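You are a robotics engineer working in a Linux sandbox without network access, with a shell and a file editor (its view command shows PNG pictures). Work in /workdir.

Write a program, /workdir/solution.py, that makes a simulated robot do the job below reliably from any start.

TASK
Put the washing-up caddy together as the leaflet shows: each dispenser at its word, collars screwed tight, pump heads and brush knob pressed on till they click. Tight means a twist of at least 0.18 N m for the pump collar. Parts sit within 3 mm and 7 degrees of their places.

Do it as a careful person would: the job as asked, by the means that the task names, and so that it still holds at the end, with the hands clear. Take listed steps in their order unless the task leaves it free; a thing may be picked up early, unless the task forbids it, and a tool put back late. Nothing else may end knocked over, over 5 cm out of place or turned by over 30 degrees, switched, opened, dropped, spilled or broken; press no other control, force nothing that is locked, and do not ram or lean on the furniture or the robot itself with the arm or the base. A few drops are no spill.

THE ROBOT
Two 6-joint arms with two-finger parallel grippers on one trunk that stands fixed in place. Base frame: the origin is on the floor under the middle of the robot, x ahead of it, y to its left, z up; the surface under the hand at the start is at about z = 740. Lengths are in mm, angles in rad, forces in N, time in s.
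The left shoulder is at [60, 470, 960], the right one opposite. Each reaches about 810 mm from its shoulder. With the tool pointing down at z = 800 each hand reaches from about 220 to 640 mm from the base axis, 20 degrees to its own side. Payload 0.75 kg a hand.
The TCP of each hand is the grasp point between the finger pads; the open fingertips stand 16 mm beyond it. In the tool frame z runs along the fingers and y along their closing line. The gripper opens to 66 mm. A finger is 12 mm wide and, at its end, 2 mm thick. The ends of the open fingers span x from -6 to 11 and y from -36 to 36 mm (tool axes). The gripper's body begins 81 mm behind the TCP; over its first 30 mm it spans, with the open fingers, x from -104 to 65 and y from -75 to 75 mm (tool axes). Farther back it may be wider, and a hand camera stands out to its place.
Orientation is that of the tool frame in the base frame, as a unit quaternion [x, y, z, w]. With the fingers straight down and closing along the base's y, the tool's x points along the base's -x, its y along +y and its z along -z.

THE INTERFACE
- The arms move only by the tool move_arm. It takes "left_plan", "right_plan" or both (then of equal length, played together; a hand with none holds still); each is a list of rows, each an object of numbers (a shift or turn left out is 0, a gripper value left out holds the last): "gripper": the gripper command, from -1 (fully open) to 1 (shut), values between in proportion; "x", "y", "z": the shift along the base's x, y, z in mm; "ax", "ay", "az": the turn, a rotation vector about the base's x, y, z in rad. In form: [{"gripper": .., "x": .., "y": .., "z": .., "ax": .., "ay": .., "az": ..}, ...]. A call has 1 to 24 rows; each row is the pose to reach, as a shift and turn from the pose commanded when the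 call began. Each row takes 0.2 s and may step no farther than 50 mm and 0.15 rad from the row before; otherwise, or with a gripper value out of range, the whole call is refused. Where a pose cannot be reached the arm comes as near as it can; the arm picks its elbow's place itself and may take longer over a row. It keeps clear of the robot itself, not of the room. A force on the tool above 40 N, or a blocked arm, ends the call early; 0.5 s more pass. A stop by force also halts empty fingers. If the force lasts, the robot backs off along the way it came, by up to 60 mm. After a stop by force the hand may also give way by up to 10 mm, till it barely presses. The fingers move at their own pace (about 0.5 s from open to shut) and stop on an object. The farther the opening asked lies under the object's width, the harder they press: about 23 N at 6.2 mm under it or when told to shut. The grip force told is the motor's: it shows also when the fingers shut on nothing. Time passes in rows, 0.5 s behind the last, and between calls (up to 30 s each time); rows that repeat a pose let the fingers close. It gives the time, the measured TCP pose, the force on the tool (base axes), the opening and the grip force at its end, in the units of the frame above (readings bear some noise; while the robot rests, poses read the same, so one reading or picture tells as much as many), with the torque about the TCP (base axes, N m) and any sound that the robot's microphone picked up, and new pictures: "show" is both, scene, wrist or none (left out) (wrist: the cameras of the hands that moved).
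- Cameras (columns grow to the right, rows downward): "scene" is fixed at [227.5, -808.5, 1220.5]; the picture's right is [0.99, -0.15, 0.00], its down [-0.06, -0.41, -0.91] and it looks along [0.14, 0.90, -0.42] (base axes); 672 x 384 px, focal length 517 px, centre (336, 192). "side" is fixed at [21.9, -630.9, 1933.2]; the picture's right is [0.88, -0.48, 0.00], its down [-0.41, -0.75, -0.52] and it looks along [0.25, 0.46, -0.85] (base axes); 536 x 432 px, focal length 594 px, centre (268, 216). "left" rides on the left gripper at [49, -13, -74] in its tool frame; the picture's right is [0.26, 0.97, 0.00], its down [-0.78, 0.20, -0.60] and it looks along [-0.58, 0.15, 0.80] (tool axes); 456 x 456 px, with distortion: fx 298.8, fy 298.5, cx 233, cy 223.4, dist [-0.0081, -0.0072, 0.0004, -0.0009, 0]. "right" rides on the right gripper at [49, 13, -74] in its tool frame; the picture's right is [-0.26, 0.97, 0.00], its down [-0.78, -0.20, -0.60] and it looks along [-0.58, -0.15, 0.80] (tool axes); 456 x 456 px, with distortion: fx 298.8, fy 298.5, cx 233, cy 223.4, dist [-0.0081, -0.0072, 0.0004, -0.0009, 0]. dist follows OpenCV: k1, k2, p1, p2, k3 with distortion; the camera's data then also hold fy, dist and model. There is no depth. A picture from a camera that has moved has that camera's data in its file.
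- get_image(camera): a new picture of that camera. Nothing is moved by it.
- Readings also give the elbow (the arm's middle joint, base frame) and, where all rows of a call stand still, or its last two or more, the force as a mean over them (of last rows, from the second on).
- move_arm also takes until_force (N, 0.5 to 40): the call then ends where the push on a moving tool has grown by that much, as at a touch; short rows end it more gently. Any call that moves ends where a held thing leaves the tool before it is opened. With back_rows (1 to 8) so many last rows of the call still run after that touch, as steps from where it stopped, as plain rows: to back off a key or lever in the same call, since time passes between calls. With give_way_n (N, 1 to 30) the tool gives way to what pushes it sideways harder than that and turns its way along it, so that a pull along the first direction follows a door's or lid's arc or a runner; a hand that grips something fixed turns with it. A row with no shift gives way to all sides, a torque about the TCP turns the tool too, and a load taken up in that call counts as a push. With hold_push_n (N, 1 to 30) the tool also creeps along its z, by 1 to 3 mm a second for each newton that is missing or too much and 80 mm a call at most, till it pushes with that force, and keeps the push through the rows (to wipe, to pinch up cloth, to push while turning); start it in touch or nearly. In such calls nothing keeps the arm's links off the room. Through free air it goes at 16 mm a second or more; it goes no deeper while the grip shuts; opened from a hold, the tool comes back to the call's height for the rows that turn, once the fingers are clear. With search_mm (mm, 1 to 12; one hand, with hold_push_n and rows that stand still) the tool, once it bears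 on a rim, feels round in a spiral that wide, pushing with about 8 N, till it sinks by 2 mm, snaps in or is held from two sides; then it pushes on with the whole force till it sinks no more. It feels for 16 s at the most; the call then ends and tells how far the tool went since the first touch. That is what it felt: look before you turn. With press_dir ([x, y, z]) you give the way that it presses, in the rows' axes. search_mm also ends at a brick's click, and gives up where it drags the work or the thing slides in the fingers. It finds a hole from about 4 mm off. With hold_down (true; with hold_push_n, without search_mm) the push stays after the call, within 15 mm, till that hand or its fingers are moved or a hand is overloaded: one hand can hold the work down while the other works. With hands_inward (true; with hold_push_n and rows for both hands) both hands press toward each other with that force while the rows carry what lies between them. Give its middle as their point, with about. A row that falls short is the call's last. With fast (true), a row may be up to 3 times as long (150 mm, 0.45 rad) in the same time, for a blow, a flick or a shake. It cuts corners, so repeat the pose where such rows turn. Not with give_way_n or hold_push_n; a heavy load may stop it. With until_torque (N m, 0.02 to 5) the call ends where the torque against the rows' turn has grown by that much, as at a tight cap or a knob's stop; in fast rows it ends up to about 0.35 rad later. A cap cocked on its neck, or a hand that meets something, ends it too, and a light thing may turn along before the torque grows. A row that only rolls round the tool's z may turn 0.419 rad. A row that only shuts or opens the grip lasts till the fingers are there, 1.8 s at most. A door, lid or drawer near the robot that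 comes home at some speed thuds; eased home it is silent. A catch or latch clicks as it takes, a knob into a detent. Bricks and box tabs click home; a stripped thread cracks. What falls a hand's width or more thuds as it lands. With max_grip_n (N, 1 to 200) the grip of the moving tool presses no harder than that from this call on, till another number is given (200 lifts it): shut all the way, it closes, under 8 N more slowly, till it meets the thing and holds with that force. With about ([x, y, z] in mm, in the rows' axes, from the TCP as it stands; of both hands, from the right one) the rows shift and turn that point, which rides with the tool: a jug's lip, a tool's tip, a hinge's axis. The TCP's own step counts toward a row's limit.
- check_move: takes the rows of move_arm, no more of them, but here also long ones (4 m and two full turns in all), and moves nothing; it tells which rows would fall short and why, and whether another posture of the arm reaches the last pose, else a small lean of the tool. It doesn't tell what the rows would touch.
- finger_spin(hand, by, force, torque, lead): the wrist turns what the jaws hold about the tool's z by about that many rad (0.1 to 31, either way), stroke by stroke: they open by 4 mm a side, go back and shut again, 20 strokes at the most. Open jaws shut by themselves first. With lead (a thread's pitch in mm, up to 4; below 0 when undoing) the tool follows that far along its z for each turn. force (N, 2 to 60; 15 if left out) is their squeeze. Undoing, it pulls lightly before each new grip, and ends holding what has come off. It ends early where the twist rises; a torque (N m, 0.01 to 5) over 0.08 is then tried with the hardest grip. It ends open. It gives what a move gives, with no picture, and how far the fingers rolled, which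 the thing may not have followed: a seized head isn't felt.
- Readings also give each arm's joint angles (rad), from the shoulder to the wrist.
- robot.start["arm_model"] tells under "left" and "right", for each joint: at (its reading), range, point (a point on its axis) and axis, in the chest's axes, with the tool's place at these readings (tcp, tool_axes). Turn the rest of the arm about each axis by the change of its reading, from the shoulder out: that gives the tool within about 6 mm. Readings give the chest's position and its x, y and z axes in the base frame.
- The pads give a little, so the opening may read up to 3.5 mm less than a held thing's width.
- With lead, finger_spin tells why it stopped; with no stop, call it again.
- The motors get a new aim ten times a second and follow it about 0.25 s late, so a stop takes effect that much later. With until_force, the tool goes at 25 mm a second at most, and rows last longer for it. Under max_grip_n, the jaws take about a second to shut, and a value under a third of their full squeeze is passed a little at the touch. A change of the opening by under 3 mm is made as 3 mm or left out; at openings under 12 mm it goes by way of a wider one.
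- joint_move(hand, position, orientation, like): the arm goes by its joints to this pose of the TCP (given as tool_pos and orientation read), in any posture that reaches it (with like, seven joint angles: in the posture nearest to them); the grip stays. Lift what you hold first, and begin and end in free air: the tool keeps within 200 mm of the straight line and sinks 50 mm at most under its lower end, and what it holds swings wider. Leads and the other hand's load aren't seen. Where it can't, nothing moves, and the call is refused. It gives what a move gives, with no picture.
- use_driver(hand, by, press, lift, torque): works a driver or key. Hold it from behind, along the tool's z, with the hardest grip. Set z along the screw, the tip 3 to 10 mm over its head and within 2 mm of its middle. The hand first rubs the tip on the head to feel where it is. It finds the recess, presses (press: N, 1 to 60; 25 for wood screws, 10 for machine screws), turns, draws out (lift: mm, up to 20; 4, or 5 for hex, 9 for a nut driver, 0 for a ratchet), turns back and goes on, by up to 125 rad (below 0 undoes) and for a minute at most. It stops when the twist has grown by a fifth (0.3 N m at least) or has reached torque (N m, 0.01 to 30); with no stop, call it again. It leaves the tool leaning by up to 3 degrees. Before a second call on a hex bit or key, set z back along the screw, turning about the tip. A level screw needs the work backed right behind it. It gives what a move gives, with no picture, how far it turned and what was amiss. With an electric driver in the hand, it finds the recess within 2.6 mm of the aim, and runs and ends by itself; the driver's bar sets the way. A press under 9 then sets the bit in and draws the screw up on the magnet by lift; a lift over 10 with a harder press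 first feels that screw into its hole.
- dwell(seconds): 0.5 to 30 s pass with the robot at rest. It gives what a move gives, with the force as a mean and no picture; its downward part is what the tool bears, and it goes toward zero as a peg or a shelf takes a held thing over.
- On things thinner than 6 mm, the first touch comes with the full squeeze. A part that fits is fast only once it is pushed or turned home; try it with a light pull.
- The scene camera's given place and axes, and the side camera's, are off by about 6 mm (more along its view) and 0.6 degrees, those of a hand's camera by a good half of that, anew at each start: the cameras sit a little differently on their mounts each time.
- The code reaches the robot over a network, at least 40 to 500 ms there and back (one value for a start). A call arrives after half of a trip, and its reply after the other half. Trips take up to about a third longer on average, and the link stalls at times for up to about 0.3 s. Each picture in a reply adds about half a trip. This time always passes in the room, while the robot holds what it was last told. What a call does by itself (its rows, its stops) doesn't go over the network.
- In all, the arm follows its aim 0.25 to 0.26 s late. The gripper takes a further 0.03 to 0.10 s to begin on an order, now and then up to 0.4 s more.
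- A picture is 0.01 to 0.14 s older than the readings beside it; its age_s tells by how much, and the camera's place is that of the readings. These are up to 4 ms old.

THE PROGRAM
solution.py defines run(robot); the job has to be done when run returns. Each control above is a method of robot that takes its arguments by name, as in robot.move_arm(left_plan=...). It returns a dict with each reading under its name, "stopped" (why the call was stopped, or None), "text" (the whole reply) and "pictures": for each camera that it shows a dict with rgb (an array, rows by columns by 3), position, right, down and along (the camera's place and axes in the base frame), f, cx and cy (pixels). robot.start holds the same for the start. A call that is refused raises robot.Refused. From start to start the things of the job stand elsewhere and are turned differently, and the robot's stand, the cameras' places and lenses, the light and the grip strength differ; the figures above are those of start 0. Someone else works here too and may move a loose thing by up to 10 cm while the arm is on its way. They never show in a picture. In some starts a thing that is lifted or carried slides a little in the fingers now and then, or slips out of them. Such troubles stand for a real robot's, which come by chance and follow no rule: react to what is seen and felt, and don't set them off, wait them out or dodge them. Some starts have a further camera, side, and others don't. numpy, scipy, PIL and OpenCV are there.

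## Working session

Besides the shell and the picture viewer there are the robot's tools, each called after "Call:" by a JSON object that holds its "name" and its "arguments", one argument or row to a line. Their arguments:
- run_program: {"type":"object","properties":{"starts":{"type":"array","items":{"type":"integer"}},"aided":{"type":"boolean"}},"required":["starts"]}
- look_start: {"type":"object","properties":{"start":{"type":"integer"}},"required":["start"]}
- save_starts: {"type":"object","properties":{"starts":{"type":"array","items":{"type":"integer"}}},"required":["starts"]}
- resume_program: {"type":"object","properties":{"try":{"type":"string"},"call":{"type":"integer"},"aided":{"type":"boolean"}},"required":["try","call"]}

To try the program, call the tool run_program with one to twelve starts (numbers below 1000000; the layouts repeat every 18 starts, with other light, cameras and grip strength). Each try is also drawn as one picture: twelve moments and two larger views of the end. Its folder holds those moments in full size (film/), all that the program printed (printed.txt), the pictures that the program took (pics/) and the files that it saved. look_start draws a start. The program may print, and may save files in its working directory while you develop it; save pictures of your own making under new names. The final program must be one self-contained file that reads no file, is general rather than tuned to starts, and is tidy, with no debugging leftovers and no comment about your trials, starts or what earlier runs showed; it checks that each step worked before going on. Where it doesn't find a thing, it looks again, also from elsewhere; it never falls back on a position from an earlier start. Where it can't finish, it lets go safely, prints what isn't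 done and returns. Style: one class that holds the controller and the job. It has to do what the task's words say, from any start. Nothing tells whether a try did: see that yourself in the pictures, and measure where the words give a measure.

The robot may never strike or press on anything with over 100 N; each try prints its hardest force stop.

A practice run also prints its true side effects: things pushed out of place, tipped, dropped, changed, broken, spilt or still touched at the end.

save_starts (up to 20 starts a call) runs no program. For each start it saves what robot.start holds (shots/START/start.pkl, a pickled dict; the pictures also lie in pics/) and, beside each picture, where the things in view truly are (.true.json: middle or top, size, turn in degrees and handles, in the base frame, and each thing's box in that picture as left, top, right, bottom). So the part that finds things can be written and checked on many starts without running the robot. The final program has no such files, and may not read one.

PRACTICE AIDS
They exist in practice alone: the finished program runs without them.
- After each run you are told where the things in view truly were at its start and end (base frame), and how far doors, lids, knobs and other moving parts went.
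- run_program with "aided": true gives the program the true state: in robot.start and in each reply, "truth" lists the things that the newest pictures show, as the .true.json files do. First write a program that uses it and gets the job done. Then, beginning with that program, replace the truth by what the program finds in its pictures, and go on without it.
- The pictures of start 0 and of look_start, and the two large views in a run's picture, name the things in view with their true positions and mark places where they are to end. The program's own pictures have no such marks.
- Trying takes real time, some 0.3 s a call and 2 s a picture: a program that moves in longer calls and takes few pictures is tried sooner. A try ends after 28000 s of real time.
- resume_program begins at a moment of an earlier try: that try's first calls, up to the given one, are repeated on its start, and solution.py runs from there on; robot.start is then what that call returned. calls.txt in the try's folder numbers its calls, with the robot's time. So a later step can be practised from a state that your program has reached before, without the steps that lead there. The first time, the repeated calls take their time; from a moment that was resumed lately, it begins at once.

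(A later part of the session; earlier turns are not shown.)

```bash
cd /workdir; ls; wc -l src/*.py; cat src/a_geometry.py src/b_shapes.py
```

```text
_resume.py
build.sh
dev.py
e1.py
e2.py
e3.py
e4.py
e5.py
e6.py
fit1.py
fit2.py
fit3.py
fit4.py
fit5.py
fit6.py
fit7.py
fit8.py
fs.py
job.py
kin.py
lay.py
lg.sh
mk.sh
off.py
pics
res.py
runs
sect.py
shots
show.py
show2.py
shp.py
solution.py
src
src_old_a
start0
t1.py
t10.py
t11.py
t12.py
t13.py
t14.py
t15.py
t16.py
t2.py
t3.py
t4.py
t5.py
t6.py
t7.py
t8.py
t9.py
tools.py
v
vis.py
x1.py
x2.py
x3.py
xc.py
xlib.py
  182 src/a_geometry.py
  274 src/b_shapes.py
  212 src/c_pictures.py
  300 src/d_sense.py
  152 src/e_move.py
  122 src/f_plan.py
  152 src/g_handle.py
 1394 total
"""Puts the washing-up caddy together as its leaflet shows.

The outlines of the parts are fitted to the pictures of the hand cameras. One Kalman filter
holds the places of all parts and the errors of both arms, so every look also calibrates the
arm that takes it. Lengths are in mm, angles in rad; a pose is a 4 x 4 matrix.
"""
from contextlib import contextmanager
from functools import lru_cache
from types import SimpleNamespace as Record

import cv2
import numpy as np
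from scipy.spatial.transform import Rotation

cv2.setNumThreads(1)

TABLE = 740.0
HANDS = ("left", "right")
OTHER = {"left": "right", "right": "left"}
SIDE = {"left": 1, "right": -1}


# ---------------------------------------------------------------- poses

def pose(shift=(0, 0, 0), turn=(0, 0, 0)):
    """The pose, or stack of poses, with this shift and rotation vector."""
    shift, turn = np.broadcast_arrays(np.asarray(shift, float), np.asarray(turn, float))
    out = np.tile(np.eye(4), shift.shape[:-1] + (1, 1))
    matrices = Rotation.from_rotvec(turn.reshape(-1, 3).copy()).as_matrix()
    out[..., :3, :3] = matrices.reshape(shift.shape + (3,))
    out[..., :3, 3] = shift
    return out


def spin(axis, angle):
    """A turn, or stack of turns, about the x (0), y (1) or z (2) axis."""
    out = np.tile(np.eye(4), np.shape(angle) + (1, 1))
    i, j = (axis + 1) % 3, (axis + 2) % 3
    out[..., i, i] = out[..., j, j] = np.cos(angle)
    out[..., j, i], out[..., i, j] = np.sin(angle), -np.sin(angle)
    return out


def twist(step):
    return pose(step[..., :3], step[..., 3:])


def untwist(frame):
    return np.r_[frame[:3, 3], Rotation.from_matrix(frame[:3, :3]).as_rotvec()]


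def inverse(frame):
    return np.linalg.inv(frame)


def carry(frame, points):
    """Points, given in a frame, as seen from outside it."""
    points = np.asarray(points, float)
    if frame.ndim == 2:
        return points @ frame[:3, :3].T + frame[:3, 3]
    return points @ frame[..., :3, :3].swapaxes(-1, -2) + frame[..., None, :3, 3]


def adjoint(frame):
    """Maps a small motion, given in a frame, to the same motion as seen from outside it."""
    turn = frame[:3, :3]
    return np.block([[turn, np.cross(frame[:3, 3], turn.T).T], [np.zeros((3, 3)), turn]])


def raised(frame, height):
    return pose([0, 0, height]) @ frame


def heading(frame):
    return np.arctan2(frame[1, 0], frame[0, 0])


def azimuth_of(tool):
    return np.arctan2(-tool[0, 1], tool[1, 1])


def lean(frame):
    return np.arccos(np.clip(frame[2, 2], -1, 1))


def upright(frame, height=TABLE):
    return pose([frame[0, 3], frame[1, 3], height], [0, 0, heading(frame)])


def length(vectors):
    return np.linalg.norm(vectors, axis=-1)


def unit(vectors):
    return vectors / np.maximum(length(vectors), 1e-9)[..., None]


def wrap(angle, period=2 * np.pi):
    return (angle + period / 2) % period - period / 2


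def pointing(place, azimuth, tilt=0):
    """A tool pose: fingers down, camera looking toward the azimuth, fingertips tilted that way."""
    return pose(place) @ spin(2, azimuth) @ spin(1, np.pi - tilt)


# ---------------------------------------------------------------- the arms

SHOULDER = {hand: np.array([60.0, 470.0 * SIDE[hand], 960.0]) for hand in HANDS}
UPPER_ARM, FOREARM, TOOL = np.array([59.55, 0, 300.0]), 300.0, 199.8
JOINTS = [0, 1, 3, 4, 5, 6]
JOINT_LOW = np.array([-3.0, -1.7, 0.42, -2.0, 0.1, -2.95])
JOINT_HIGH = np.array([3.0, 1.2, 2.9, 2.0, 2.1, 2.95])
FRICTION = np.array([2.7, 13.0, 8.0, 1.7, 2.3, 4.5]) / 1000
STIFFNESS = np.array([300, 320, 350, 60, 100, 10]) * 1000.0
LINKS = pose([[0, 0, 0], [0, 0, 0], UPPER_ARM, [0, 0, FOREARM], [0, 0, 0], [0, 0, 0], [0, 0, TOOL]])
AXES = (2, 1, 1, 2, 1, 2)


def senses(hand):
    return np.array([-SIDE[hand] if axis == 2 else 1 for axis in AXES])


def chain(hand, joints):
    """The frames of the six joints and of the tool."""
    frames, frame = [], pose(SHOULDER[hand])
    for link, axis, angle in zip(LINKS, AXES, np.moveaxis(joints * senses(hand), -1, 0)):
        frame = frame @ link @ spin(axis, angle)
        frames.append(frame)
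    return frames + [frame @ LINKS[6]]


def forward(hand, joints):
    return chain(hand, joints)[-1]


def jacobian(hand, joints, point):
    """How each joint shifts a point that rides on the tool, and how it turns the tool."""
    frames = chain(hand, joints)
    axes = np.array([frame[:3, axis] for frame, axis in zip(frames, AXES)]) * senses(hand)[:, None]
    return np.c_[np.cross(axes, [point - frame[:3, 3] for frame in frames[:6]]), axes].T


def backward(hand, tool):
    """The joints for a tool pose or a stack of them; NaN where it is out of reach."""
    wrist = tool[..., :3, 3] - TOOL * tool[..., :3, 2] - SHOULDER[hand]
    upper, crook = length(UPPER_ARM), np.arctan2(UPPER_ARM[0], UPPER_ARM[2])
    cosine = (length(wrist) ** 2 - upper ** 2 - FOREARM ** 2) / (2 * upper * FOREARM)
    bend = np.where(abs(cosine) <= 1, np.arccos(np.clip(cosine, -1, 1)), np.nan)
    waist = np.arctan2(wrist[..., 1], wrist[..., 0])
    shoulder = (np.arctan2(length(wrist[..., :2]), wrist[..., 2]) - crook
                - np.arctan2(FOREARM * np.sin(bend), upper + FOREARM * np.cos(bend)))
    rest = spin(1, -shoulder - bend - crook) @ spin(2, -waist) @ tool
    joints = [waist, shoulder, bend + crook, np.arctan2(rest[..., 1, 2], rest[..., 0, 2]),
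              np.arccos(np.clip(rest[..., 2, 2], -1, 1)), np.arctan2(rest[..., 2, 1], -rest[..., 2, 0])]
    return np.stack(joints, -1) * senses(hand)


def read_joints(hand, reading):
    """The joint angles, refined by the finer readings of the tool and the elbow."""
    joints = np.array(reading[hand + "_joint angles"])[JOINTS]
    frames = chain(hand, joints)
    tool, elbow = frames[6], frames[2][:3, 3]
    turn = Rotation.from_quat(reading[hand + "_orientation"]) * Rotation.from_matrix(tool[:3, :3]).inv()
    slopes = np.vstack([jacobian(hand, joints, tool[:3, 3]),
                        jacobian(hand, joints, elbow)[:3] * [1, 1, 0, 0, 0, 0], np.eye(6)])
    misses = np.r_[reading[hand + "_tool_pos"] - tool[:3, 3], turn.as_rotvec(),
                   reading[hand + "_elbow"] - elbow, np.zeros(6)]
    noise = np.repeat([0.07, 0.0006, 0.3, 0.0006], [3, 3, 3, 6])
    return joints + np.linalg.lstsq(slopes / noise[:, None], misses / noise, rcond=None)[0]


def sag(hand, joints):
    """How far the joints sink from their aim under the arm's weight."""
    frames = chain(hand, joints)
    ahead = frames[0][..., :2, 0]
    elbow, wrist = (((frames[i][..., :2, 3] - SHOULDER[hand][:2]) * ahead).sum(-1) for i in (2, 3))
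    out = np.zeros(np.shape(joints))
    out[..., 1], out[..., 2], out[..., 4] = 4.2e-5 * elbow + 2.4e-5 * wrist, 1e-5 * (wrist - elbow), 0.005
    return out


# ---------------------------------------------------------------- shapes

def lathe(profile, x=0, sides=32):
    """Rings of points round an upright axis, from (radius, height) pairs."""
    angles = np.arange(sides) * 2 * np.pi / sides
    circle = np.c_[np.cos(angles), np.sin(angles)] * (1 + (np.pi / sides) ** 2 / 3)
    return np.array([np.c_[circle * radius + [x, 0], np.full(sides, z)] for radius, z in profile])


def prism(profile, x=0, y=0, bevel=0):
    """Rectangular rings of points, from (half length, half width, height) triples."""
    rings = []
    for a, b, z in profile:
        cut = min(bevel, a, b)
        half = np.array([(a, b - cut), (a - cut, b), (cut - a, b), (-a, b - cut)] if bevel else [(a, b), (-a, b)])
        rings.append(np.c_[np.r_[half, -half] + [x, y], np.full(2 * len(half), z)])
    return np.array(rings)


def box(a, b, low, high, y=0, bevel=0):
    sides = [(a - bevel, b - bevel, low), (a, b, low + bevel), (a, b, high - bevel), (a - bevel, b - bevel, high)]
    return prism([(0, 0, low)] + (sides if bevel else sides[1:3]) + [(0, 0, high)], 0, y, bevel)


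def well(x, a, b, top):
    rim = [(4, 10.3), (4, top - 1.7), (3.2, top), (0, top - 3.6), (0, 10.3)]
    return prism([(a + out, b + out, z) for out, z in rim], x)


def mesh(lofts, crease=62):
    """Faces and edges over stacks of rings; an edge sharper than the crease shows as a line."""
    corners, faces, edges, sides = [], [], [], []
    for loft in lofts:
        rings, count = loft.shape[:2]
        first_corner, first_face = sum(map(len, corners)), sum(map(len, faces))
        ring, place = np.mgrid[:rings - 1, :count]
        here, beside = ring * count + place, ring * count + (place + 1) % count
        corners.append(loft.reshape(-1, 3))
        faces.append(first_corner + np.dstack([here, beside, beside + count, here + count]).reshape(-1, 4))
        edges.append(first_corner + np.r_[np.dstack([beside, beside + count]),
                                          np.dstack([here, beside])[1:]].reshape(-1, 2))
        sides.append(first_face + np.r_[np.dstack([here, beside]),
                                        np.dstack([here, here - count])[1:]].reshape(-1, 2))
    corners, faces, edges, sides = map(np.concatenate, (corners, faces, edges, sides))
    quads, ends = corners[faces], corners[edges]
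    spans = np.cross(quads[:, 2] - quads[:, 0], quads[:, 3] - quads[:, 1])
    normals = unit(spans)
    fold = (normals[sides[:, 0]] * normals[sides[:, 1]]).sum(1)
    real = (fold < 0.9999) & (length(normals[sides]).min(1) > 0.5) & (length(ends[:, 0] - ends[:, 1]) > 1e-3)
    middle = (corners.min(0) + corners.max(0)) / 2
    return Record(quads=quads, normals=normals, levels=(normals * quads.mean(1)).sum(1), ends=ends[real],
                  sides=sides[real], sharp=fold[real] < np.cos(np.radians(crease)), areas=length(spans) / 2,
                  middle=middle, radius=length(corners - middle).max())


def outline(shape, eye, step):
    """Points and directions along the edges that face the eye, about one step of angle apart."""
    facing = (shape.normals @ eye > shape.levels)[shape.sides].sum(1)
    start, end = shape.ends[(facing == 1) | ((facing == 2) & shape.sharp)].swapaxes(0, 1)
    sight = (start + end) / 2 - eye
    spans = length(np.cross(end - start, sight)) / length(sight) ** 2
    passed = np.cumsum(spans)
    marks = np.arange(step / 2, spans.sum(), step)
    edge = np.searchsorted(passed[:-1], marks)
    along = (end - start)[edge]
    return end[edge] - along * ((passed[edge] - marks) / spans[edge])[:, None], unit(along)


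def hides(shape, frame, points):
    """Which of the points a shape hides; all is given as seen from the camera."""
    hidden = np.zeros(len(points), bool)
    near = length(np.cross(unit(points), carry(frame, shape.middle))) < shape.radius
    if near.any():
        back = inverse(frame)
        eye, local = back[:3, 3], carry(back, points[near])
        front = shape.normals @ eye > shape.levels
        behind = local @ shape.normals[front].T < shape.levels[front] - 0.3
        quads = shape.quads[front] - eye
        for wall in np.cross(quads, np.roll(quads, -1, 1)).swapaxes(0, 1):
            behind &= (local - eye) @ wall.T <= 1e-3
        hidden[near] = behind.any(1)
    return hidden


def slab(a, b, low, high, x=0, y=0):
    """A box to keep clear of: middle, half sizes and the radius of its upright edges."""
    return [x, y, (low + high) / 2, a, b, (high - low) / 2, 0]


def drum(radius, low, high, x=0):
    return [x, 0, (low + high) / 2, radius, radius, (high - low) / 2, radius]


def walls(x, a, b, top):
    return [solid for sign in (-1, 1) for solid in (slab(2, b + 4, 10, top, x + sign * (a + 2)),
                                                    slab(a + 4, 2, 10, top, x, sign * (b + 2)))]


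def gaps(solids, points):
    """The distance of each point from the nearest of the solids; below zero inside."""
    over = abs(points[..., None, :] - solids[:, :3]) - solids[:, 3:6]
    flat = over[..., :2] + solids[:, 6:]
    across = length(np.maximum(flat, 0)) + np.minimum(flat.max(-1), 0) - solids[:, 6]
    outside = np.hypot(np.maximum(across, 0), np.maximum(over[..., 2], 0))
    return (outside + np.minimum(np.maximum(across, over[..., 2]), 0)).min(-1)


def skin(solids, step):
    """Points spread over the surfaces of the solids."""
    points = []
    for solid in np.array(solids, float):
        axes = [np.linspace(-1, 1, int(np.ceil(2 * half / step)) + 1) for half in solid[3:6]]
        grid = np.stack(np.meshgrid(*axes), -1).reshape(-1, 3)
        grid = grid[abs(grid).max(1) == 1]
        if solid[6]:
            grid[:, :2] = unit(grid[:, :2]) * abs(grid[:, :2]).max(1, keepdims=True)
        points.append(solid[:3] + grid * solid[3:6])
    return np.concatenate(points)


def finger_loft(sign):
    sections = [(0, 0, 18, 18, -80), (-22, 22, 9.5, 29, -80), (-22, 33.4, 7.6, 29, -61),
                (-22.8, 33.4, 6.7, 28.2, -51.7), (-20.75, 19.2, 5.3, 25.2, -37.9),
                (-1.73, 8.23, 0.1, 1.76, 16), (3, 3, 1, 1, 16)]
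    loft = np.array([[(near, outer, z), (far, outer, z), (far, inner, z), (near, inner, z)]
                     for far, near, inner, outer, z in sections])
    return loft[:, ::sign] * [1, sign, 1]


@lru_cache(64)
def finger_pair(opening):
    return Record(shape=mesh([finger_loft(sign) + [0, sign * opening / 2, 0] for sign in (1, -1)], 180))


FINGER_SKIN = np.concatenate([np.linspace(finger_loft(1)[5], finger_loft(1)[4], 10).reshape(-1, 3),
                              np.linspace(finger_loft(1)[3], finger_loft(1)[1], 4).reshape(-1, 3), [[3, 1.8, 16]]])
GRIPPER = np.array([slab(30, 75, -118, -81), slab(30, 26, -150, -92, -74), slab(14, 24, -92, -65, 51),
                    slab(34, 32, -235, -118)])
GRIPPER_SKIN = skin(GRIPPER, 22)
PAD = np.array([3.0, 0, 8])
ROUND = 24
TILTS = np.radians(np.arange(-30, 66, 5))


def hand_skin(opening):
    """Points on the gripper, and the room that each needs round it."""
    finger = FINGER_SKIN + [0, opening / 2, 0]
    return np.r_[finger, finger * [1, -1, 1], GRIPPER_SKIN], np.repeat([0, 7], [2 * len(finger), len(GRIPPER_SKIN)])


def opening_for(width):
    return min(width + 14, 66)


def sort(lofts, solids, rims, turns, grips=(), crease=62, swing=np.pi, apart=(7, 7), doubt=2.5):
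    """A kind of part: its looks, its bulk, the level rims that show from above, its symmetry and its grips.

    A grip is (point, width, closing); it closes along the part's x or y axis, or any way. The
    grasps are the tool's poses on the part, by grip, azimuth and tilt.
    """
    solids = np.array(solids, float)
    towers = solids + np.array([0, 0, -100, 0, 0, 100, 0])
    azimuths = spin(2, np.arange(ROUND) * 2 * np.pi / ROUND)[:, None]
    grasps, allowed = [], []
    for point, width, closing in grips:
        grasps.append(pose(point) @ azimuths @ pointing([0, 0, 0], 0, TILTS) @ pose(-PAD))
        points, padding = hand_skin(opening_for(width))
        square = abs(grasps[-1][..., "xyz".find(closing), 1]) > 0.999 if closing else True
        allowed.append(((gaps(towers, carry(grasps[-1], points)) - padding).min(-1) > 2) & square)
    return Record(shape=mesh(lofts, crease), solids=solids, towers=towers, skin=skin(solids, 14), rims=rims,
                  turns=turns, swing=swing / turns, apart=apart, doubt=doubt, grasps=np.array(grasps),
                  barred=np.where(allowed, 0, np.inf), widths=[grip[1] for grip in grips])


def ring(radius, z, x=0):
    return lathe([(radius, z)], x, 24)[0]


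def frame_of(a, b, z, x=0, y=0):
    return prism([(a, b, z)], x, y)[0]


GRID_BARS = np.linspace(-34.4, 34.4, 8)
KINDS = {
    "base": sort(
        [prism([(139.5, 45.7, 0), (139.5, 45.7, 9), (138.2, 44.4, 10.3), (0, 0, 10.3)]),
         well(-108.1, 25.6, 25.6, 31), well(-42.1, 25.6, 25.6, 31), well(33.65, 33.8, 37.8, 41.1),
         lathe([(32.3, 10.3), (32.3, 18.2), (28.3, 18.2), (28.3, 10.3)], 105.8)],
        [slab(140, 46, 0, 10), drum(32.3, 10, 18, 105.8)]
        + walls(-108, 25.6, 25.6, 31) + walls(-42, 25.6, 25.6, 31) + walls(33.7, 33.8, 37.8, 41),
        [frame_of(139.5, 45.7, 10), frame_of(28, 28, 31, -108), frame_of(28, 28, 31, -42),
         frame_of(36, 40, 41, 33.7), ring(30, 18, 106)], 1, crease=60),
    "leaflet": sort(
        [carry(spin(1, 0.5), box(0.3, 210, 0, 298))],
        [slab(30, 215, 0, z + 20, 0.55 * z + 29) for z in range(0, 260, 20)],
        [np.array([[0, -210, 1], [0, 210, 1]])], 1, swing=0.3, apart=(7, 61), doubt=35),
    "block": sort([box(27.8, 59.8, 0, 72)], [slab(28, 60, 0, 72)], [frame_of(28, 60, 72)], 2),
    "bottle": sort(
        [box(25, 25, 0, 90.4, bevel=3.1), lathe([(12, 90.4), (12, 107), (11, 108), (9.4, 108), (9.4, 90.5)])],
        [slab(25, 25, 0, 90.5), drum(12, 90, 108)], [frame_of(24, 24, 90), ring(9, 108), ring(12, 108)], 4,
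        [((0, 0, 103.5), 24, ""), ((0, 0, 80), 50, "x"), ((0, 0, 80), 50, "y")]),
    "pump": sort(
        [lathe([(0, -98), (2.3, -98), (2.3, -34), (8, -34), (8, 0), (11.4, 0), (11.4, 3.1), (5.8, 3.1),
                (5.8, 36), (4.8, 37), (0, 37)], sides=24)],
        [drum(2.3, -98, -34), drum(8, -34, 0), drum(11.4, 0, 3), drum(5.8, 3, 37)],
        [ring(5.7, 37), ring(11.4, 3)], ROUND, [((0, 0, 24), 12, ""), ((0, 0, -20), 16, "")], crease=40),
    "collar": sort([lathe([(0, 0), (16, 0), (16, 15.7), (15.05, 17), (6.6, 17), (6.6, 16.9)])],
                   [drum(16, 0, 17)], [ring(15, 17), ring(6.6, 17), ring(6.6, 17)], ROUND, [((0, 0, 11), 32, "")],
                   crease=50),
    "head": sort(
        [lathe([(0, 0), (10.4, 0), (10.4, 18.6), (9.35, 20), (0, 20)], sides=24), box(3.65, 13, 14, 19.1, -21.5, 0.8)],
        [drum(10.3, 0, 20), slab(3.7, 13, 14, 19, 0, -21.5)], [ring(10, 19), frame_of(3.6, 12, 19, 0, -22.5)], 1,
        [((0, 0, 12), 21, "")], crease=50),
    "grid": sort(
        [box(33, 2.6, 0, 5.6, y) for y in (-34.4, 34.4)] + [box(2, 35.4, 5, 41.9), box(4.95, 13.8, 41.1, 56, bevel=1.2)],
        [slab(33, 37, 0, 5.6), slab(2, 35.5, 5, 42), slab(5, 14, 41, 56)],
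        [frame_of(33, 2.6, 5, 0, y) for y in GRID_BARS] + [frame_of(5, 14, 56), frame_of(2, 35, 42)], 2,
        [((0, 0, 51), 10, "x"), ((0, 0, 52), 27.6, "y")], doubt=5),
    "bar": sort([box(12.5, 35, 0, 54, bevel=2.2)], [slab(12.5, 35, 0, 54)], [frame_of(12, 34.5, 53)], 2,
                [((0, y, 47), 25, "x") for y in (-24, 0, 24)]),
    "dish": sort([lathe([(0, 0), (28, 0), (28, 24), (22.7, 24), (22.7, 6.7), (0, 6.7)])],
                 [drum(28, 0, 24)], [ring(28, 24), ring(22.7, 24)], ROUND, [((0, 0, 19), 56, "")]),
    "brush": sort(
        [lathe([(0, 0), (20.6, 0), (20.6, 21.5), (22, 21.5), (22, 34.7), (4.9, 34.7), (4.9, 48), (0, 48)])],
        [drum(20.6, 0, 21), drum(22, 21, 35), drum(5, 35, 48)], [ring(22, 35), ring(4.9, 48)], ROUND,
        [((0, 0, 31), 44, "")]),
    "knob": sort([lathe([(0, 0), (11.3, 0), (11.3, 15.3), (16, 15.8), (16, 26.8), (10.95, 32), (0, 32)])],
                 [drum(11.3, 0, 15), drum(16, 15, 32)], [ring(11, 32), ring(16, 27)], ROUND,
                 [((0, 0, 26), 32, "")], crease=30),
}

# Each part's kind, and its lightness, redness and blueness compared with the table.
PARTS = {
    "base": ("base", -0.55, -0.02, 0.04),
    "leaflet": ("leaflet", 0.25, 0.06, -0.12),
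    "pump block": ("block", 0, 0.17, -0.21),
    "DISH dispenser": ("bottle", -0.25, -0.27, -0.29),
    "HANDS dispenser": ("bottle", 0.18, 0.07, -0.13),
    "soap": ("bar", -0.06, -0.28, 0.31),
    "brush": ("brush", 0.03, 0.16, -0.24),
    "knob": ("knob", -0.48, 0.55, -0.09),
    "grid": ("grid", 0.05, 0.02, -0.01),
    "dish": ("dish", 0.09, 0.02, -0.02),
    "pumice": ("bar", 0.15, 0.02, -0.04),
    "first head": ("head", -0.6, 0, 0.02),
    "second head": ("head", -0.6, 0, 0.02),
    "first collar": ("collar", -0.08, 0.03, -0.04),
    "second collar": ("collar", -0.08, 0.03, -0.04),
    "first pump": ("pump", 0.08, 0.02, -0.02),
    "second pump": ("pump", 0.08, 0.02, -0.02),
}


def step(part, host, seat, mouths, finish=None, play=8):
    """A part goes to a seat on its host; at each of the mouths, heights over the seat, it enters something."""
    return Record(part=part, host=host, seat=pose(seat), mouths=mouths, finish=finish, play=play)


STEPS = [
    step("DISH dispenser", "base", (-108.1, 0, 10.3), [21]),
    step("HANDS dispenser", "base", (-42.1, 0, 10.3), [21]),
    step("first pump", "DISH dispenser", (0, 0, 108), [98, 34]),
    step("second pump", "HANDS dispenser", (0, 0, 108), [98, 34]),
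    step("first collar", "first pump", (0, 0, -4.4), [41, 27], "screw"),
    step("second collar", "second pump", (0, 0, -4.4), [41, 27], "screw"),
    step("first head", "first pump", (0, 0, 27), [10], "press"),
    step("second head", "second pump", (0, 0, 27), [10], "press"),
    step("grid", "base", (33.65, 0, 10.3), [31]),
    step("pumice", "base", (14.6, 0, 15.9), [50], play=5),
    step("soap", "base", (52.7, 0, 15.9), [50], play=5),
    step("dish", "base", (105.8, 0, 10.3), [8]),
    step("brush", "dish", (0, 0, 6.7), [17]),
    step("knob", "brush", (0, 0, 34.7), [13], "press"),
]
```

```bash
cd /workdir; cat src/c_pictures.py src/d_sense.py
```

```text
# ---------------------------------------------------------------- pictures

def make_view(picture, hand, joints, opening):
    logs = np.log(picture["rgb"].astype(np.float32) + 30)
    return Record(hand=hand, joints=joints, opening=opening, logs=cv2.GaussianBlur(logs, (0, 0), 0.7), fields={},
                  focal=np.array([picture["f"], picture.get("fy", picture["f"])]),
                  centre=np.array([picture["cx"], picture["cy"]]) - 0.5, dist=np.array(picture.get("dist", [0] * 5)).tolist())


def silhouette(views):
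    """One view in which the fingers, which stay put in all the views, are black on white."""
    logs = np.median([view.logs for view in views], 0).mean(2)
    level = np.median(logs[:len(logs) // 3])
    return Record(**dict(vars(views[0]), logs=np.dstack([np.clip(logs, level - 0.5, level - 0.1)] * 3), fields={}))


def project(view, points):
    depth = np.maximum(points[..., 2], 1)
    x, y = points[..., 0] / depth, points[..., 1] / depth
    k1, k2, p1, p2, k3 = view.dist
    out = np.minimum(x * x + y * y, 2)
    gain = 1 + out * (k1 + out * (k2 + out * k3))
    return np.stack([x * gain + 2 * p1 * x * y + p2 * (out + 2 * x * x),
                     y * gain + 2 * p2 * x * y + p1 * (out + 2 * y * y)], -1) * view.focal + view.centre


def in_picture(view, pixels):
    return ((pixels > 3) & (pixels < np.array(view.logs.shape[1::-1]) - 4)).all(-1)


def pick_up(image, pixels, border=cv2.BORDER_REPLICATE):
    """The image's values at a two-dimensional array of pixels."""
    return cv2.remap(image, pixels.astype(np.float32), None, cv2.INTER_LINEAR, borderMode=border)


def edge_field(view, blur):
    """At each pixel the strength of the edge, as a vector at twice the angle of its normal."""
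    if 0 not in view.fields:
        dx, dy = cv2.Sobel(view.logs, -1, 1, 0) / 8, cv2.Sobel(view.logs, -1, 0, 1) / 8
        field = np.dstack([(dx * dx - dy * dy).mean(2), (2 * dx * dy).mean(2)])
        strength = np.maximum(np.sqrt(length(field)) - 0.004, 0)
        view.fields[0] = unit(field) * (strength / (strength + 0.02))[..., None]
    if blur not in view.fields:
        field = view.fields[0]
        view.fields[blur] = cv2.GaussianBlur(field, (0, 0), blur) - 0.7 * cv2.GaussianBlur(field, (0, 0), 3 * blur + 2)
    return view.fields[blur]


def doubled(normals):
    return np.stack([normals[..., 0] ** 2 - normals[..., 1] ** 2, 2 * normals[..., 0] * normals[..., 1]], -1)


def trace(view, shape, frame, screens, step=4):
    """The visible marks on a shape's outline: place, pixel, normal, and how a motion shifts them along it."""
    local, along = outline(shape, inverse(frame)[:3, 3], step / view.focal[0])
    points = carry(frame, local)
    kept = np.flatnonzero(in_picture(view, project(view, points)) & (points[:, 2] > 10))
    for screen in screens:
        if len(kept):
            kept = kept[~hides(*screen, points[kept])]
    local, points = local[kept], points[kept]
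    pixels = project(view, points)
    normals = unit(project(view, carry(frame, local + 0.1 * along[kept])) - pixels)[:, ::-1] * [1, -1]
    across = normals * view.focal / points[:, 2:]
    pull = np.c_[across, -(across * points[:, :2]).sum(1) / points[:, 2]] @ frame[:3, :3]
    return Record(local=local, pixels=pixels, normals=normals, slopes=np.c_[pull, np.cross(local, pull)],
                  blur=0.15 * view.focal[0] / points[:, 2])


def edges_near(view, marks, reach):
    """The offsets and weights of the picture's edges along the normal of each mark."""
    steps = np.arange(-reach - 0.5, reach + 0.6, 0.5)
    line = marks.pixels[:, None] + steps[:, None] * marks.normals[:, None]
    aside = marks.normals[:, None, ::-1] * [1.5, -1.5]
    values = sum(pick_up(view.logs, line + k * aside) for k in (-1, 0, 1)) / 3
    rise = np.sqrt(((values[:, 2:] - values[:, :-2]) ** 2).mean(2))
    before, here, after = rise[:, :-2], rise[:, 1:-1], rise[:, 2:]
    peak = (here >= before) & (here > after) & (here > 0.012)
    offsets = steps[2:-2] + 0.25 * (before - after) / np.minimum(before - 2 * here + after, -1e-6)
    return np.where(peak, offsets, 0), np.where(peak, (here - 0.012) / (here + 0.04), 0)


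def fit_outline(view, shape, frame, screens, spread, motion, rounds):
    """Fits a shape to a picture by a small motion of known covariance."""
    for widths in rounds:
        item = (shape, frame @ twist(motion))
        marks, begun = trace(view, *item, screens + [item]), motion
        if len(marks.local) < 10:
            return Record(motion=motion, quality=0, count=0)
        offsets, strengths = edges_near(view, marks, int(2.5 * widths[0]) + 2)
        for width in widths:
            shifts, slack = marks.slopes @ (motion - begun), np.hypot(width, marks.blur)
            weights = strengths * np.exp(-0.5 * ((offsets - shifts[:, None]) / slack[:, None]) ** 2)
            total = weights.sum(1)
            misses = (weights * offsets).sum(1) / np.maximum(total, 1e-9) - shifts
            trust = total / (total + 0.03)
            weighted = marks.slopes.T * trust / (4 * slack ** 2)
            grip = weighted @ marks.slopes
            damping = np.linalg.inv(np.eye(6) + grip @ spread)
            news = damping @ weighted @ (misses + marks.slopes @ motion)
            motion = spread @ news
    return Record(motion=motion, news=news, gain=damping @ grip, count=len(marks.local),
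                  quality=np.mean(trust * np.exp(-0.6 * (misses / slack) ** 2)))


def search_outline(view, marks, frame, spread, count, random):
    """Likely motions of a shape whose place is known too roughly for a direct fit."""
    chosen = np.linspace(0, len(marks.local) - 1, 80).astype(int)
    values, vectors = np.linalg.eigh(spread)
    root = vectors * np.sqrt(np.maximum(values, 0))
    scale = np.sqrt(((marks.slopes @ root) ** 2).mean(0))
    draws = 1.3 * random.standard_normal((count, 6))
    for blur, keep in ((3, count // 125 + 8), (2, count // 250 + 6), (1.2, 6), (1.2, 6)):
        pixels = project(view, carry(frame @ twist(draws @ root.T), marks.local[chosen]).astype(np.float32))
        match = pick_up(edge_field(view, blur), pixels, cv2.BORDER_CONSTANT) * doubled(marks.normals[chosen])
        best = draws[np.argsort(0.001 * (draws ** 2).sum(1) - match.sum(2).mean(1))[:keep]]
        jitter = np.minimum(0.45 * blur / np.maximum(scale, 1e-6), 0.5)
        draws = np.r_[best, np.repeat(best, 40, 0) + jitter * random.standard_normal((40 * keep, 6))]
    apart = [best[0]]
    for draw in best:
        if all(length((draw - other) * scale) > 3 for other in apart):
            apart.append(draw)
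    return [root @ draw for draw in apart[:3]]


def best_fit(view, shape, frame, screens, spread, random):
    """A shape's fit, with a search first where its place is vague. None if it is out of sight."""
    marks = trace(view, shape, frame, screens + [(shape, frame)], 3)
    if len(marks.local) < 14:
        return None
    vague = np.sqrt(np.mean((marks.slopes @ spread * marks.slopes).sum(1)))
    starts = [np.zeros(6)]
    if vague > 2.5:
        starts += search_outline(view, marks, frame, spread, int(min(25 * vague ** 2, 4000)), random)
    rounds = [(4, 3, 2), (2, 1.4, 1), (1, 0.7, 0.6)] if vague > 1.2 else [(1.5, 1.0, 0.7), (0.7, 0.6)]
    fits = [fit_outline(view, shape, frame, screens, spread, start, rounds) for start in starts]
    return max(fits, key=lambda fit: fit.quality * min(1, 1.6 * fit.count / len(marks.local)))


def colours(view, shape, frame, screens, random):
    """The colours, as logarithms, at points spread over what shows of a shape."""
    sight = inverse(frame)[:3, 3] - shape.quads.mean(1)
    areas = np.maximum((unit(sight) * shape.normals).sum(1), 0) * shape.areas
    quads = shape.quads[random.choice(len(areas), 120, p=areas / areas.sum())]
    points = carry(frame, (quads * random.dirichlet(np.ones(4), len(quads))[..., None]).sum(1))
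    shown = in_picture(view, project(view, points))
    for screen in screens + [(shape, frame)]:
        shown &= ~hides(*screen, points)
    return pick_up(view.logs, project(view, points)[None])[0, shown]


CELL = 2.0
FLOOR = np.stack(np.meshgrid(np.arange(200, 800, CELL), np.arange(-500, 600, CELL), indexing="ij"), -1)


def free_mask(view, screens):
    """Where in the picture the fingers don't block the sight."""
    mask = np.ones(view.logs.shape[:2], np.float32)
    for shape, frame in screens:
        for quad in project(view, carry(frame, shape.quads)):
            cv2.fillConvexPoly(mask, np.clip(quad, -2000, 2000).astype(np.int32), 0)
    return cv2.erode(mask, np.ones((13, 13)), borderValue=0)


def plan_view(sights, height, blur):
    """The edges of several (view, camera, mask) sights, laid on one level plane."""
    total, weight = np.zeros(FLOOR.shape, np.float32), np.zeros(FLOOR.shape[:2], np.float32)
    plane = np.dstack([FLOOR, np.full(FLOOR.shape[:2], height)])[::4, ::4]
    for view, camera, mask in sights:
        coarse = project(view, carry(inverse(camera), plane)).astype(np.float32)
        cells = np.dstack(np.meshgrid(np.arange(FLOOR.shape[1]), np.arange(FLOOR.shape[0]))) / 4
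        pixels = pick_up(coarse, cells)
        seen = pick_up(mask, pixels, cv2.BORDER_CONSTANT) > 0.5
        field = pick_up(edge_field(view, blur), pixels)[seen]
        angle = np.arctan2(field[:, 1], field[:, 0]) / 2
        normals = np.c_[np.cos(angle), np.sin(angle)]
        level = np.stack([(pick_up(slope, cells)[seen] * normals).sum(1)
                          for slope in np.gradient(coarse, axis=(0, 1))], -1)
        total[seen] += doubled(unit(level)) * length(field)[:, None]
        weight[seen] += 1
    return total / (weight[..., None] + min(len(sights) / 4, 2))


def rim_matches(kind, plane_at, area, count):
    """The upright poses within an area at which a kind's rims best match the edges on their planes."""
    points, normals = [], []
    extent = length(np.concatenate(kind.rims)[:, :2]).max()
    for rim in kind.rims:
        ahead = np.roll(rim, -1, 0) - rim
        for corner, edge in zip(rim, ahead):
            pieces = int(np.ceil(length(edge) / max(4, extent / 9)))
            points += [corner + edge * (k + 0.5) / pieces for k in range(pieces)]
            normals += [unit(np.array([edge[1], -edge[0], 0]))] * pieces
    points, normals = np.array(points), np.array(normals)
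    margin = int(extent / CELL) + 2
    planes = {z: np.pad(plane_at(TABLE + z).transpose(2, 0, 1), ((0, 0), (margin, margin), (margin, margin)))
              for z in set(points[:, 2])}
    rows, columns = FLOOR.shape[:2]
    best, best_yaw = np.full((rows, columns), -1, np.float32), np.zeros((rows, columns))
    for yaw in np.arange(-kind.swing, kind.swing, max(3.5 / extent, 0.03)) if kind.turns < ROUND else [0]:
        score = np.zeros((rows, columns), np.float32)
        cells = np.round(carry(spin(2, yaw), points)[:, :2] / CELL).astype(int) + margin
        for (i, j), z, weights in zip(cells, points[:, 2], doubled(carry(spin(2, yaw), normals)) / len(points)):
            for plane, weight in zip(planes[z], weights):
                score = cv2.scaleAdd(plane[i:i + rows, j:j + columns], weight, score)
        best_yaw[score > best] = yaw
        best = np.maximum(best, score)
    peaks = np.argwhere(area & (best > 0) & (best == cv2.dilate(best, np.ones(kind.apart))))
    peaks = peaks[np.argsort(-best[tuple(peaks.T)])[:count]]
    return [pose([*FLOOR[i, j], TABLE], [0, 0, best_yaw[i, j]]) for i, j in peaks]


# ---------------------------------------------------------------- the controller and the job

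STATES = 6 * 25
LEARNING = 0.3
SURVEY = [(400, 100, 950, -0.8), (400, 200, 950, -1.8), (300, 150, 1000, 0), (450, 220, 960, -0.2),
          (430, 260, 960, 0.7), (320, 330, 1000, 0), (350, 200, 970, 1.7)]
DETOUR = 1.0
WOBBLE = np.repeat([0.6, 0.003], 3)
PLAY = np.array([0.5, 0.5, 0.3, 0.01, 0.01, 0.02])
MEETING = np.array([330, 0, 960])
PITCH, TIGHT_AT = 2.5, -10.6


class Mishap(Exception):
    """Something did not go as planned; the step has to be taken anew."""


class Missing(Mishap):
    """A part is not where it was believed to be."""

    def __init__(self, part):
        super().__init__(f"the {part.name} is not where it was")
        self.part = part


class Node:
    """Something whose pose the filter holds, relative to a parent or to the room."""

    def __init__(self, slot, frame, parent=None, **more):
        self.slot, self.frame, self.parent = slot, frame, parent
        self.hand = self.rest = None
        vars(self).update(more)


class CaddyJob:
    def __init__(self, robot):
        self.robot, self.reading = robot, robot.start
        self.random = np.random.default_rng(0)
        self.spread, self.nodes = np.zeros((STATES, STATES)), []
        self.parts = {name: self.add_node(np.eye(4), name=name, kind=KINDS[kind], tint=np.array(tint), found=False)
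                      for name, (kind, *tint) in PARTS.items()}
        self.arms, self.tools, self.cameras = {}, {}, {}
        for hand in HANDS:
            stand = self.add_node(np.eye(4))
            self.loosen(stand, [9, 4, 3, 0.008, 0.008, 0.003], inverse(pose(SHOULDER[hand])))
            joints = read_joints(hand, robot.start)
            arm = self.add_node(None, stand, hand=hand, offsets=np.zeros(6), joints=joints,
                                aim=joints - sag(hand, joints), opening=66.0)
            self.loosen(arm, [0.013, 0.013, 0.013, 0.045, 0.045, 0.045])
            picture = robot.start["pictures"][hand]
            camera = np.eye(4)
            camera[:3] = np.c_[picture["right"], picture["down"], picture["along"], picture["position"]]
            mount = twist(untwist(inverse(forward(hand, joints)) @ camera))
            self.arms[hand], self.tools[hand] = arm, self.add_node(np.eye(4), arm)
            self.cameras[hand] = self.add_node(mount, self.tools[hand])
            self.loosen(self.cameras[hand], [3, 3, 7, 0.006, 0.006, 0.006])
        self.first_spread = self.spread.copy()
        self.busy = self.work_area = None

    # ------------------------------------------------------------ the filter

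    def add_node(self, frame, parent=None, **more):
        first = 6 * len(self.nodes)
        self.nodes.append(Node(slice(first, first + 6), frame, parent, **more))
        return self.nodes[-1]

    def loosen(self, node, doubts, frame=None):
        """Adds doubt to a node's pose, along its own axes or those from which it is seen in the frame."""
        root = np.diag(np.array(doubts, float))
        if frame is not None:
            root = adjoint(inverse(frame)) @ root
        self.spread[node.slot, node.slot] += root @ root.T

    def fade(self, node, rest, doubts, keep):
        """Keeps only a share of what is known of a node, which else lies within the doubts of its rest."""
        node.frame = rest @ twist(keep * untwist(inverse(rest) @ node.frame))
        self.spread[node.slot] *= keep
        self.spread[:, node.slot] *= keep
        self.loosen(node, np.multiply(doubts, np.sqrt(1 - keep ** 2)))

    def settle(self, node, frame, parent, doubts):
        """Forgets what was known of a node and puts it at this pose relative to a parent."""
        node.parent, node.rest = parent, None
        self.fade(node, frame, doubts, 0)

    def lodge(self, part, host, seat):
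        """Takes a part to rest on a host, with a little play."""
        self.settle(part, seat, host, self.play_of(part))
        part.rest, part.found = seat, True

    @staticmethod
    def play_of(part):
        return PLAY * [1, 1, 1, 1, 1, part.kind.turns < ROUND]

    def drift(self, hand, travel):
        """What the arm's model misses in one posture fades as the joints travel on."""
        self.fade(self.tools[hand], np.eye(4), WOBBLE, np.exp(-travel / 0.3))

    def locate(self, node, view=None):
        """A node's pose in the room, and how the filter's errors move it."""
        if node is None:
            return np.eye(4), np.zeros((6, STATES))
        outer, slopes = self.locate(node.parent, view)
        if node.hand:
            joints = (view.joints if view and view.hand == node.hand else node.joints) + node.offsets
            slopes[:, node.slot] = adjoint(outer) @ jacobian(node.hand, joints, np.zeros(3))
            return outer @ forward(node.hand, joints), slopes
        frame = outer @ node.frame
        if node.slot:
            slopes[:, node.slot] = adjoint(frame)
        return frame, slopes

    def place(self, node, view=None):
        if node is None:
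            return np.eye(4)
        if node.hand:
            joints = view.joints if view and view.hand == node.hand else node.joints
            return node.parent.frame @ forward(node.hand, joints + node.offsets)
        return self.place(node.parent, view) @ node.frame

    def correct(self, fit):
        """Takes a fit into the filter."""
        cross = self.spread @ fit.slopes.T
        step = cross @ fit.news
        self.spread -= cross @ fit.gain @ cross.T
        self.spread = (self.spread + self.spread.T) / 2
        for node in self.nodes:
            if node.hand:
                node.offsets = node.offsets + step[node.slot]
            else:
                node.frame = node.frame @ twist(step[node.slot])

    @contextmanager
    def supposing(self):
        """Whatever the filter takes in within this block is forgotten afterwards."""
        spread, states = self.spread.copy(), [dict(vars(node)) for node in self.nodes]
        try:
            yield
        finally:
            self.spread = spread
            for node, state in zip(self.nodes, states):
                vars(node).update(state)

    def known(self, *but):
        return [part for part in self.parts.values() if part.found and part not in but]

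    def stand_at(self, part, frame, doubt):
        """Takes a part to stand on the table at about this pose."""
        swing = 0 if part.kind.turns == ROUND else doubt / part.kind.shape.radius
        self.settle(part, upright(frame), None, [doubt, doubt, 0.15, 0.002, 0.002, swing])
        part.found = True

    # ------------------------------------------------------------ seeing

    def fingers(self, view):
        return Node(None, np.eye(4), self.tools[view.hand], kind=finger_pair(round(view.opening, 1)))

    def sighted(self, view, nodes):
        """The shapes of the nodes with their poses as seen from the camera."""
        back = inverse(self.place(self.cameras[view.hand], view))
        return [(node.kind.shape, back @ self.place(node, view)) for node in nodes]

    def screens(self, view, but=None):
        """What may hide something in a view."""
        return self.sighted(view, [self.fingers(view)] + self.known(but))

    def match(self, view, node):
        """Fits a node to a view, within what the filter allows; None if it is out of sight."""
        frame, own = self.locate(node, view)
        slopes = adjoint(inverse(frame)) @ (own - self.locate(self.cameras[view.hand], view)[1])
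        noise = np.repeat([0.15, 0.12 / max(node.kind.shape.radius, 30)], 3)
        fit = best_fit(view, *self.sighted(view, [node])[0], self.screens(view, node) if node.slot else [],
                       slopes @ self.spread @ slopes.T + np.diag(noise ** 2), self.random)
        if fit:
            fit.slopes = slopes
        return fit

    def register(self, view, node, least=0.4):
        """Takes a node's fit to a view into the filter if it is good, and gives its quality."""
        fit = self.match(view, node)
        if fit and fit.quality > least:
            self.correct(fit)
        return fit.quality if fit else np.nan

    def likeness(self, view, part):
        """How much of a part's outline is filled with its colour, judged against the table round it."""
        frame = self.place(part, view)
        around = lathe([(part.kind.shape.radius + gap, TABLE) for gap in (10, 30, 50)]) + [*frame[:2, 3], 0]
        pixels = project(view, carry(inverse(self.place(self.cameras[view.hand], view)), around))
        table = pick_up(view.logs, pixels)[in_picture(view, pixels)]
        found = colours(view, *self.sighted(view, [part])[0], self.screens(view, part), self.random)
        if len(table) < 10 or len(found) < 5:
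            return 0.3
        warmth = table[:, 0] - table[:, 2]
        tints = found - np.median(table[warmth <= np.median(warmth)], 0)
        tints = tints @ np.array([[0, 1, 0], [1, -1, 0], [0, -1, 1]]).T
        slack = [0.35, 0.06, 0.08] + np.array([0, 0.35, 0.35]) * abs(part.tint)
        return np.mean(np.exp(-0.5 * (((tints - part.tint) / slack) ** 2).sum(1)))

    def review(self, views, parts):
        """Takes in what earlier views show of these parts."""
        for view in views:
            self.drift(view.hand, np.inf)
            for part in parts:
                self.register(view, part)

    def judge(self, part, frame, views, doubt):
        """How well the views bear out that a part stands at about this pose, and the pose that they give."""
        with self.supposing():
            self.stand_at(part, frame, doubt)
            self.review(views, [part])
            fits = [(self.match(view, part), view) for view in views]
            fits = [(fit.quality * self.likeness(view, part) ** 0.5, min(fit.count / part.kind.shape.radius, 2))
                    for fit, view in fits if fit and fit.count]
            score = sum(quality * weight for quality, weight in fits) / (0.3 + sum(weight for _, weight in fits))
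            return score, part.frame

    def planes(self, views, blur):
        """The edges of the views on a level plane, as a function of its height."""
        sights = [(view, self.place(self.cameras[view.hand], view),
                   free_mask(view, self.sighted(view, [self.fingers(view)]))) for view in views]
        return lru_cache(None)(lambda height: plan_view(sights, height, blur))

    def vacant(self, part):
        """The cells of the table at which a part could stand."""
        cells = np.dstack([FLOOR, np.full(FLOOR.shape[:2], TABLE + 5)])
        least = min(part.kind.solids[0, 3:5].min() - 3, 20)
        free = np.ones(FLOOR.shape[:2], bool)
        for other in self.known(part):
            if other.parent is None:
                free &= gaps(other.kind.solids[:1], carry(inverse(other.frame), cells)) > least
        return free

    def find(self, part, views, planes, area=True):
        """Searches the views for a part that stands on the table, and tells whether it is there."""
        trials = []
        for frame in rim_matches(part.kind, planes, area & self.vacant(part), 20):
            trials.append(self.judge(part, frame, views, part.kind.doubt))
            if len(trials) > 1 and max(score for score, _ in trials) > 0.42:
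                break
        score, frame = max(trials, key=lambda trial: trial[0], default=(0, None))
        self.note(part.name, round(float(score), 2))
        if score > 0.3:
            self.stand_at(part, frame, 2)
            self.review(views, [part])
        return score > 0.3

    def find_base(self, views):
        """Finds the base while the arms' errors are still unknown, from the views toward the middle."""
        base, everywhere = self.parts["base"], np.ones(FLOOR.shape[:2], bool)
        trials = [self.judge(base, frame, [view] + [other for other in views[:4] if other is not view], 15)
                  for view in views[:2] for frame in rim_matches(base.kind, self.planes([view], 2.5), everywhere, 2)]
        score, frame = max(trials, key=lambda trial: trial[0], default=(0, None))
        if score > 0.3:
            self.stand_at(base, frame, 15)
            self.review(views, [base])
        return score > 0.3

    def calibrate(self, views, share):
        """Takes in the survey anew, from the present estimates and with this share of the first doubt."""
        self.spread = share ** 2 * self.first_spread
        for part in self.known():
            self.stand_at(part, part.frame, 2)
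        for hand in HANDS:
            own = [view for view in views if view.hand == hand]
            for view in [silhouette(own)] + own[:3]:
                self.register(view, self.fingers(view), 0.5)
        self.review(views, self.known())

    def take_stock(self, views):
        """Finds the things that are still missing, and tells whether none is left."""
        base, block = self.parts["base"], self.parts["pump block"]
        pumps = [part for part in self.parts.values() if part.kind is KINDS["pump"]]
        if not base.found:
            self.calibrate(views, 1)
            if not self.find_base(views):
                return False
            self.calibrate(views, 0.3)
        behind = (FLOOR[..., 0] > base.frame[0, 3] + 60) & (abs(FLOOR[..., 1]) < 200)
        for _ in range(2):
            planes = self.planes(views, 1.2)
            missing = [part for part in self.parts.values() if not part.found and part not in pumps]
            found = [self.find(part, views, planes, behind if part.name == "leaflet" else True) for part in missing]
            self.calibrate(views, 0.2)
            if all(found):
                break
        else:
            return False
        for pump, side in zip(pumps, (30, -30)):
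            self.lodge(pump, block, pose([0, side, 109]))
        self.review(views, pumps)
        self.outline_work_area()
        return True

    def outline_work_area(self):
        middles = [part.frame[:2, 3] for part in self.known(self.parts["leaflet"]) if part.parent is None]
        self.work_area = cv2.convexHull(np.array(middles, np.float32))

    def note(self, *words):
        pass
```

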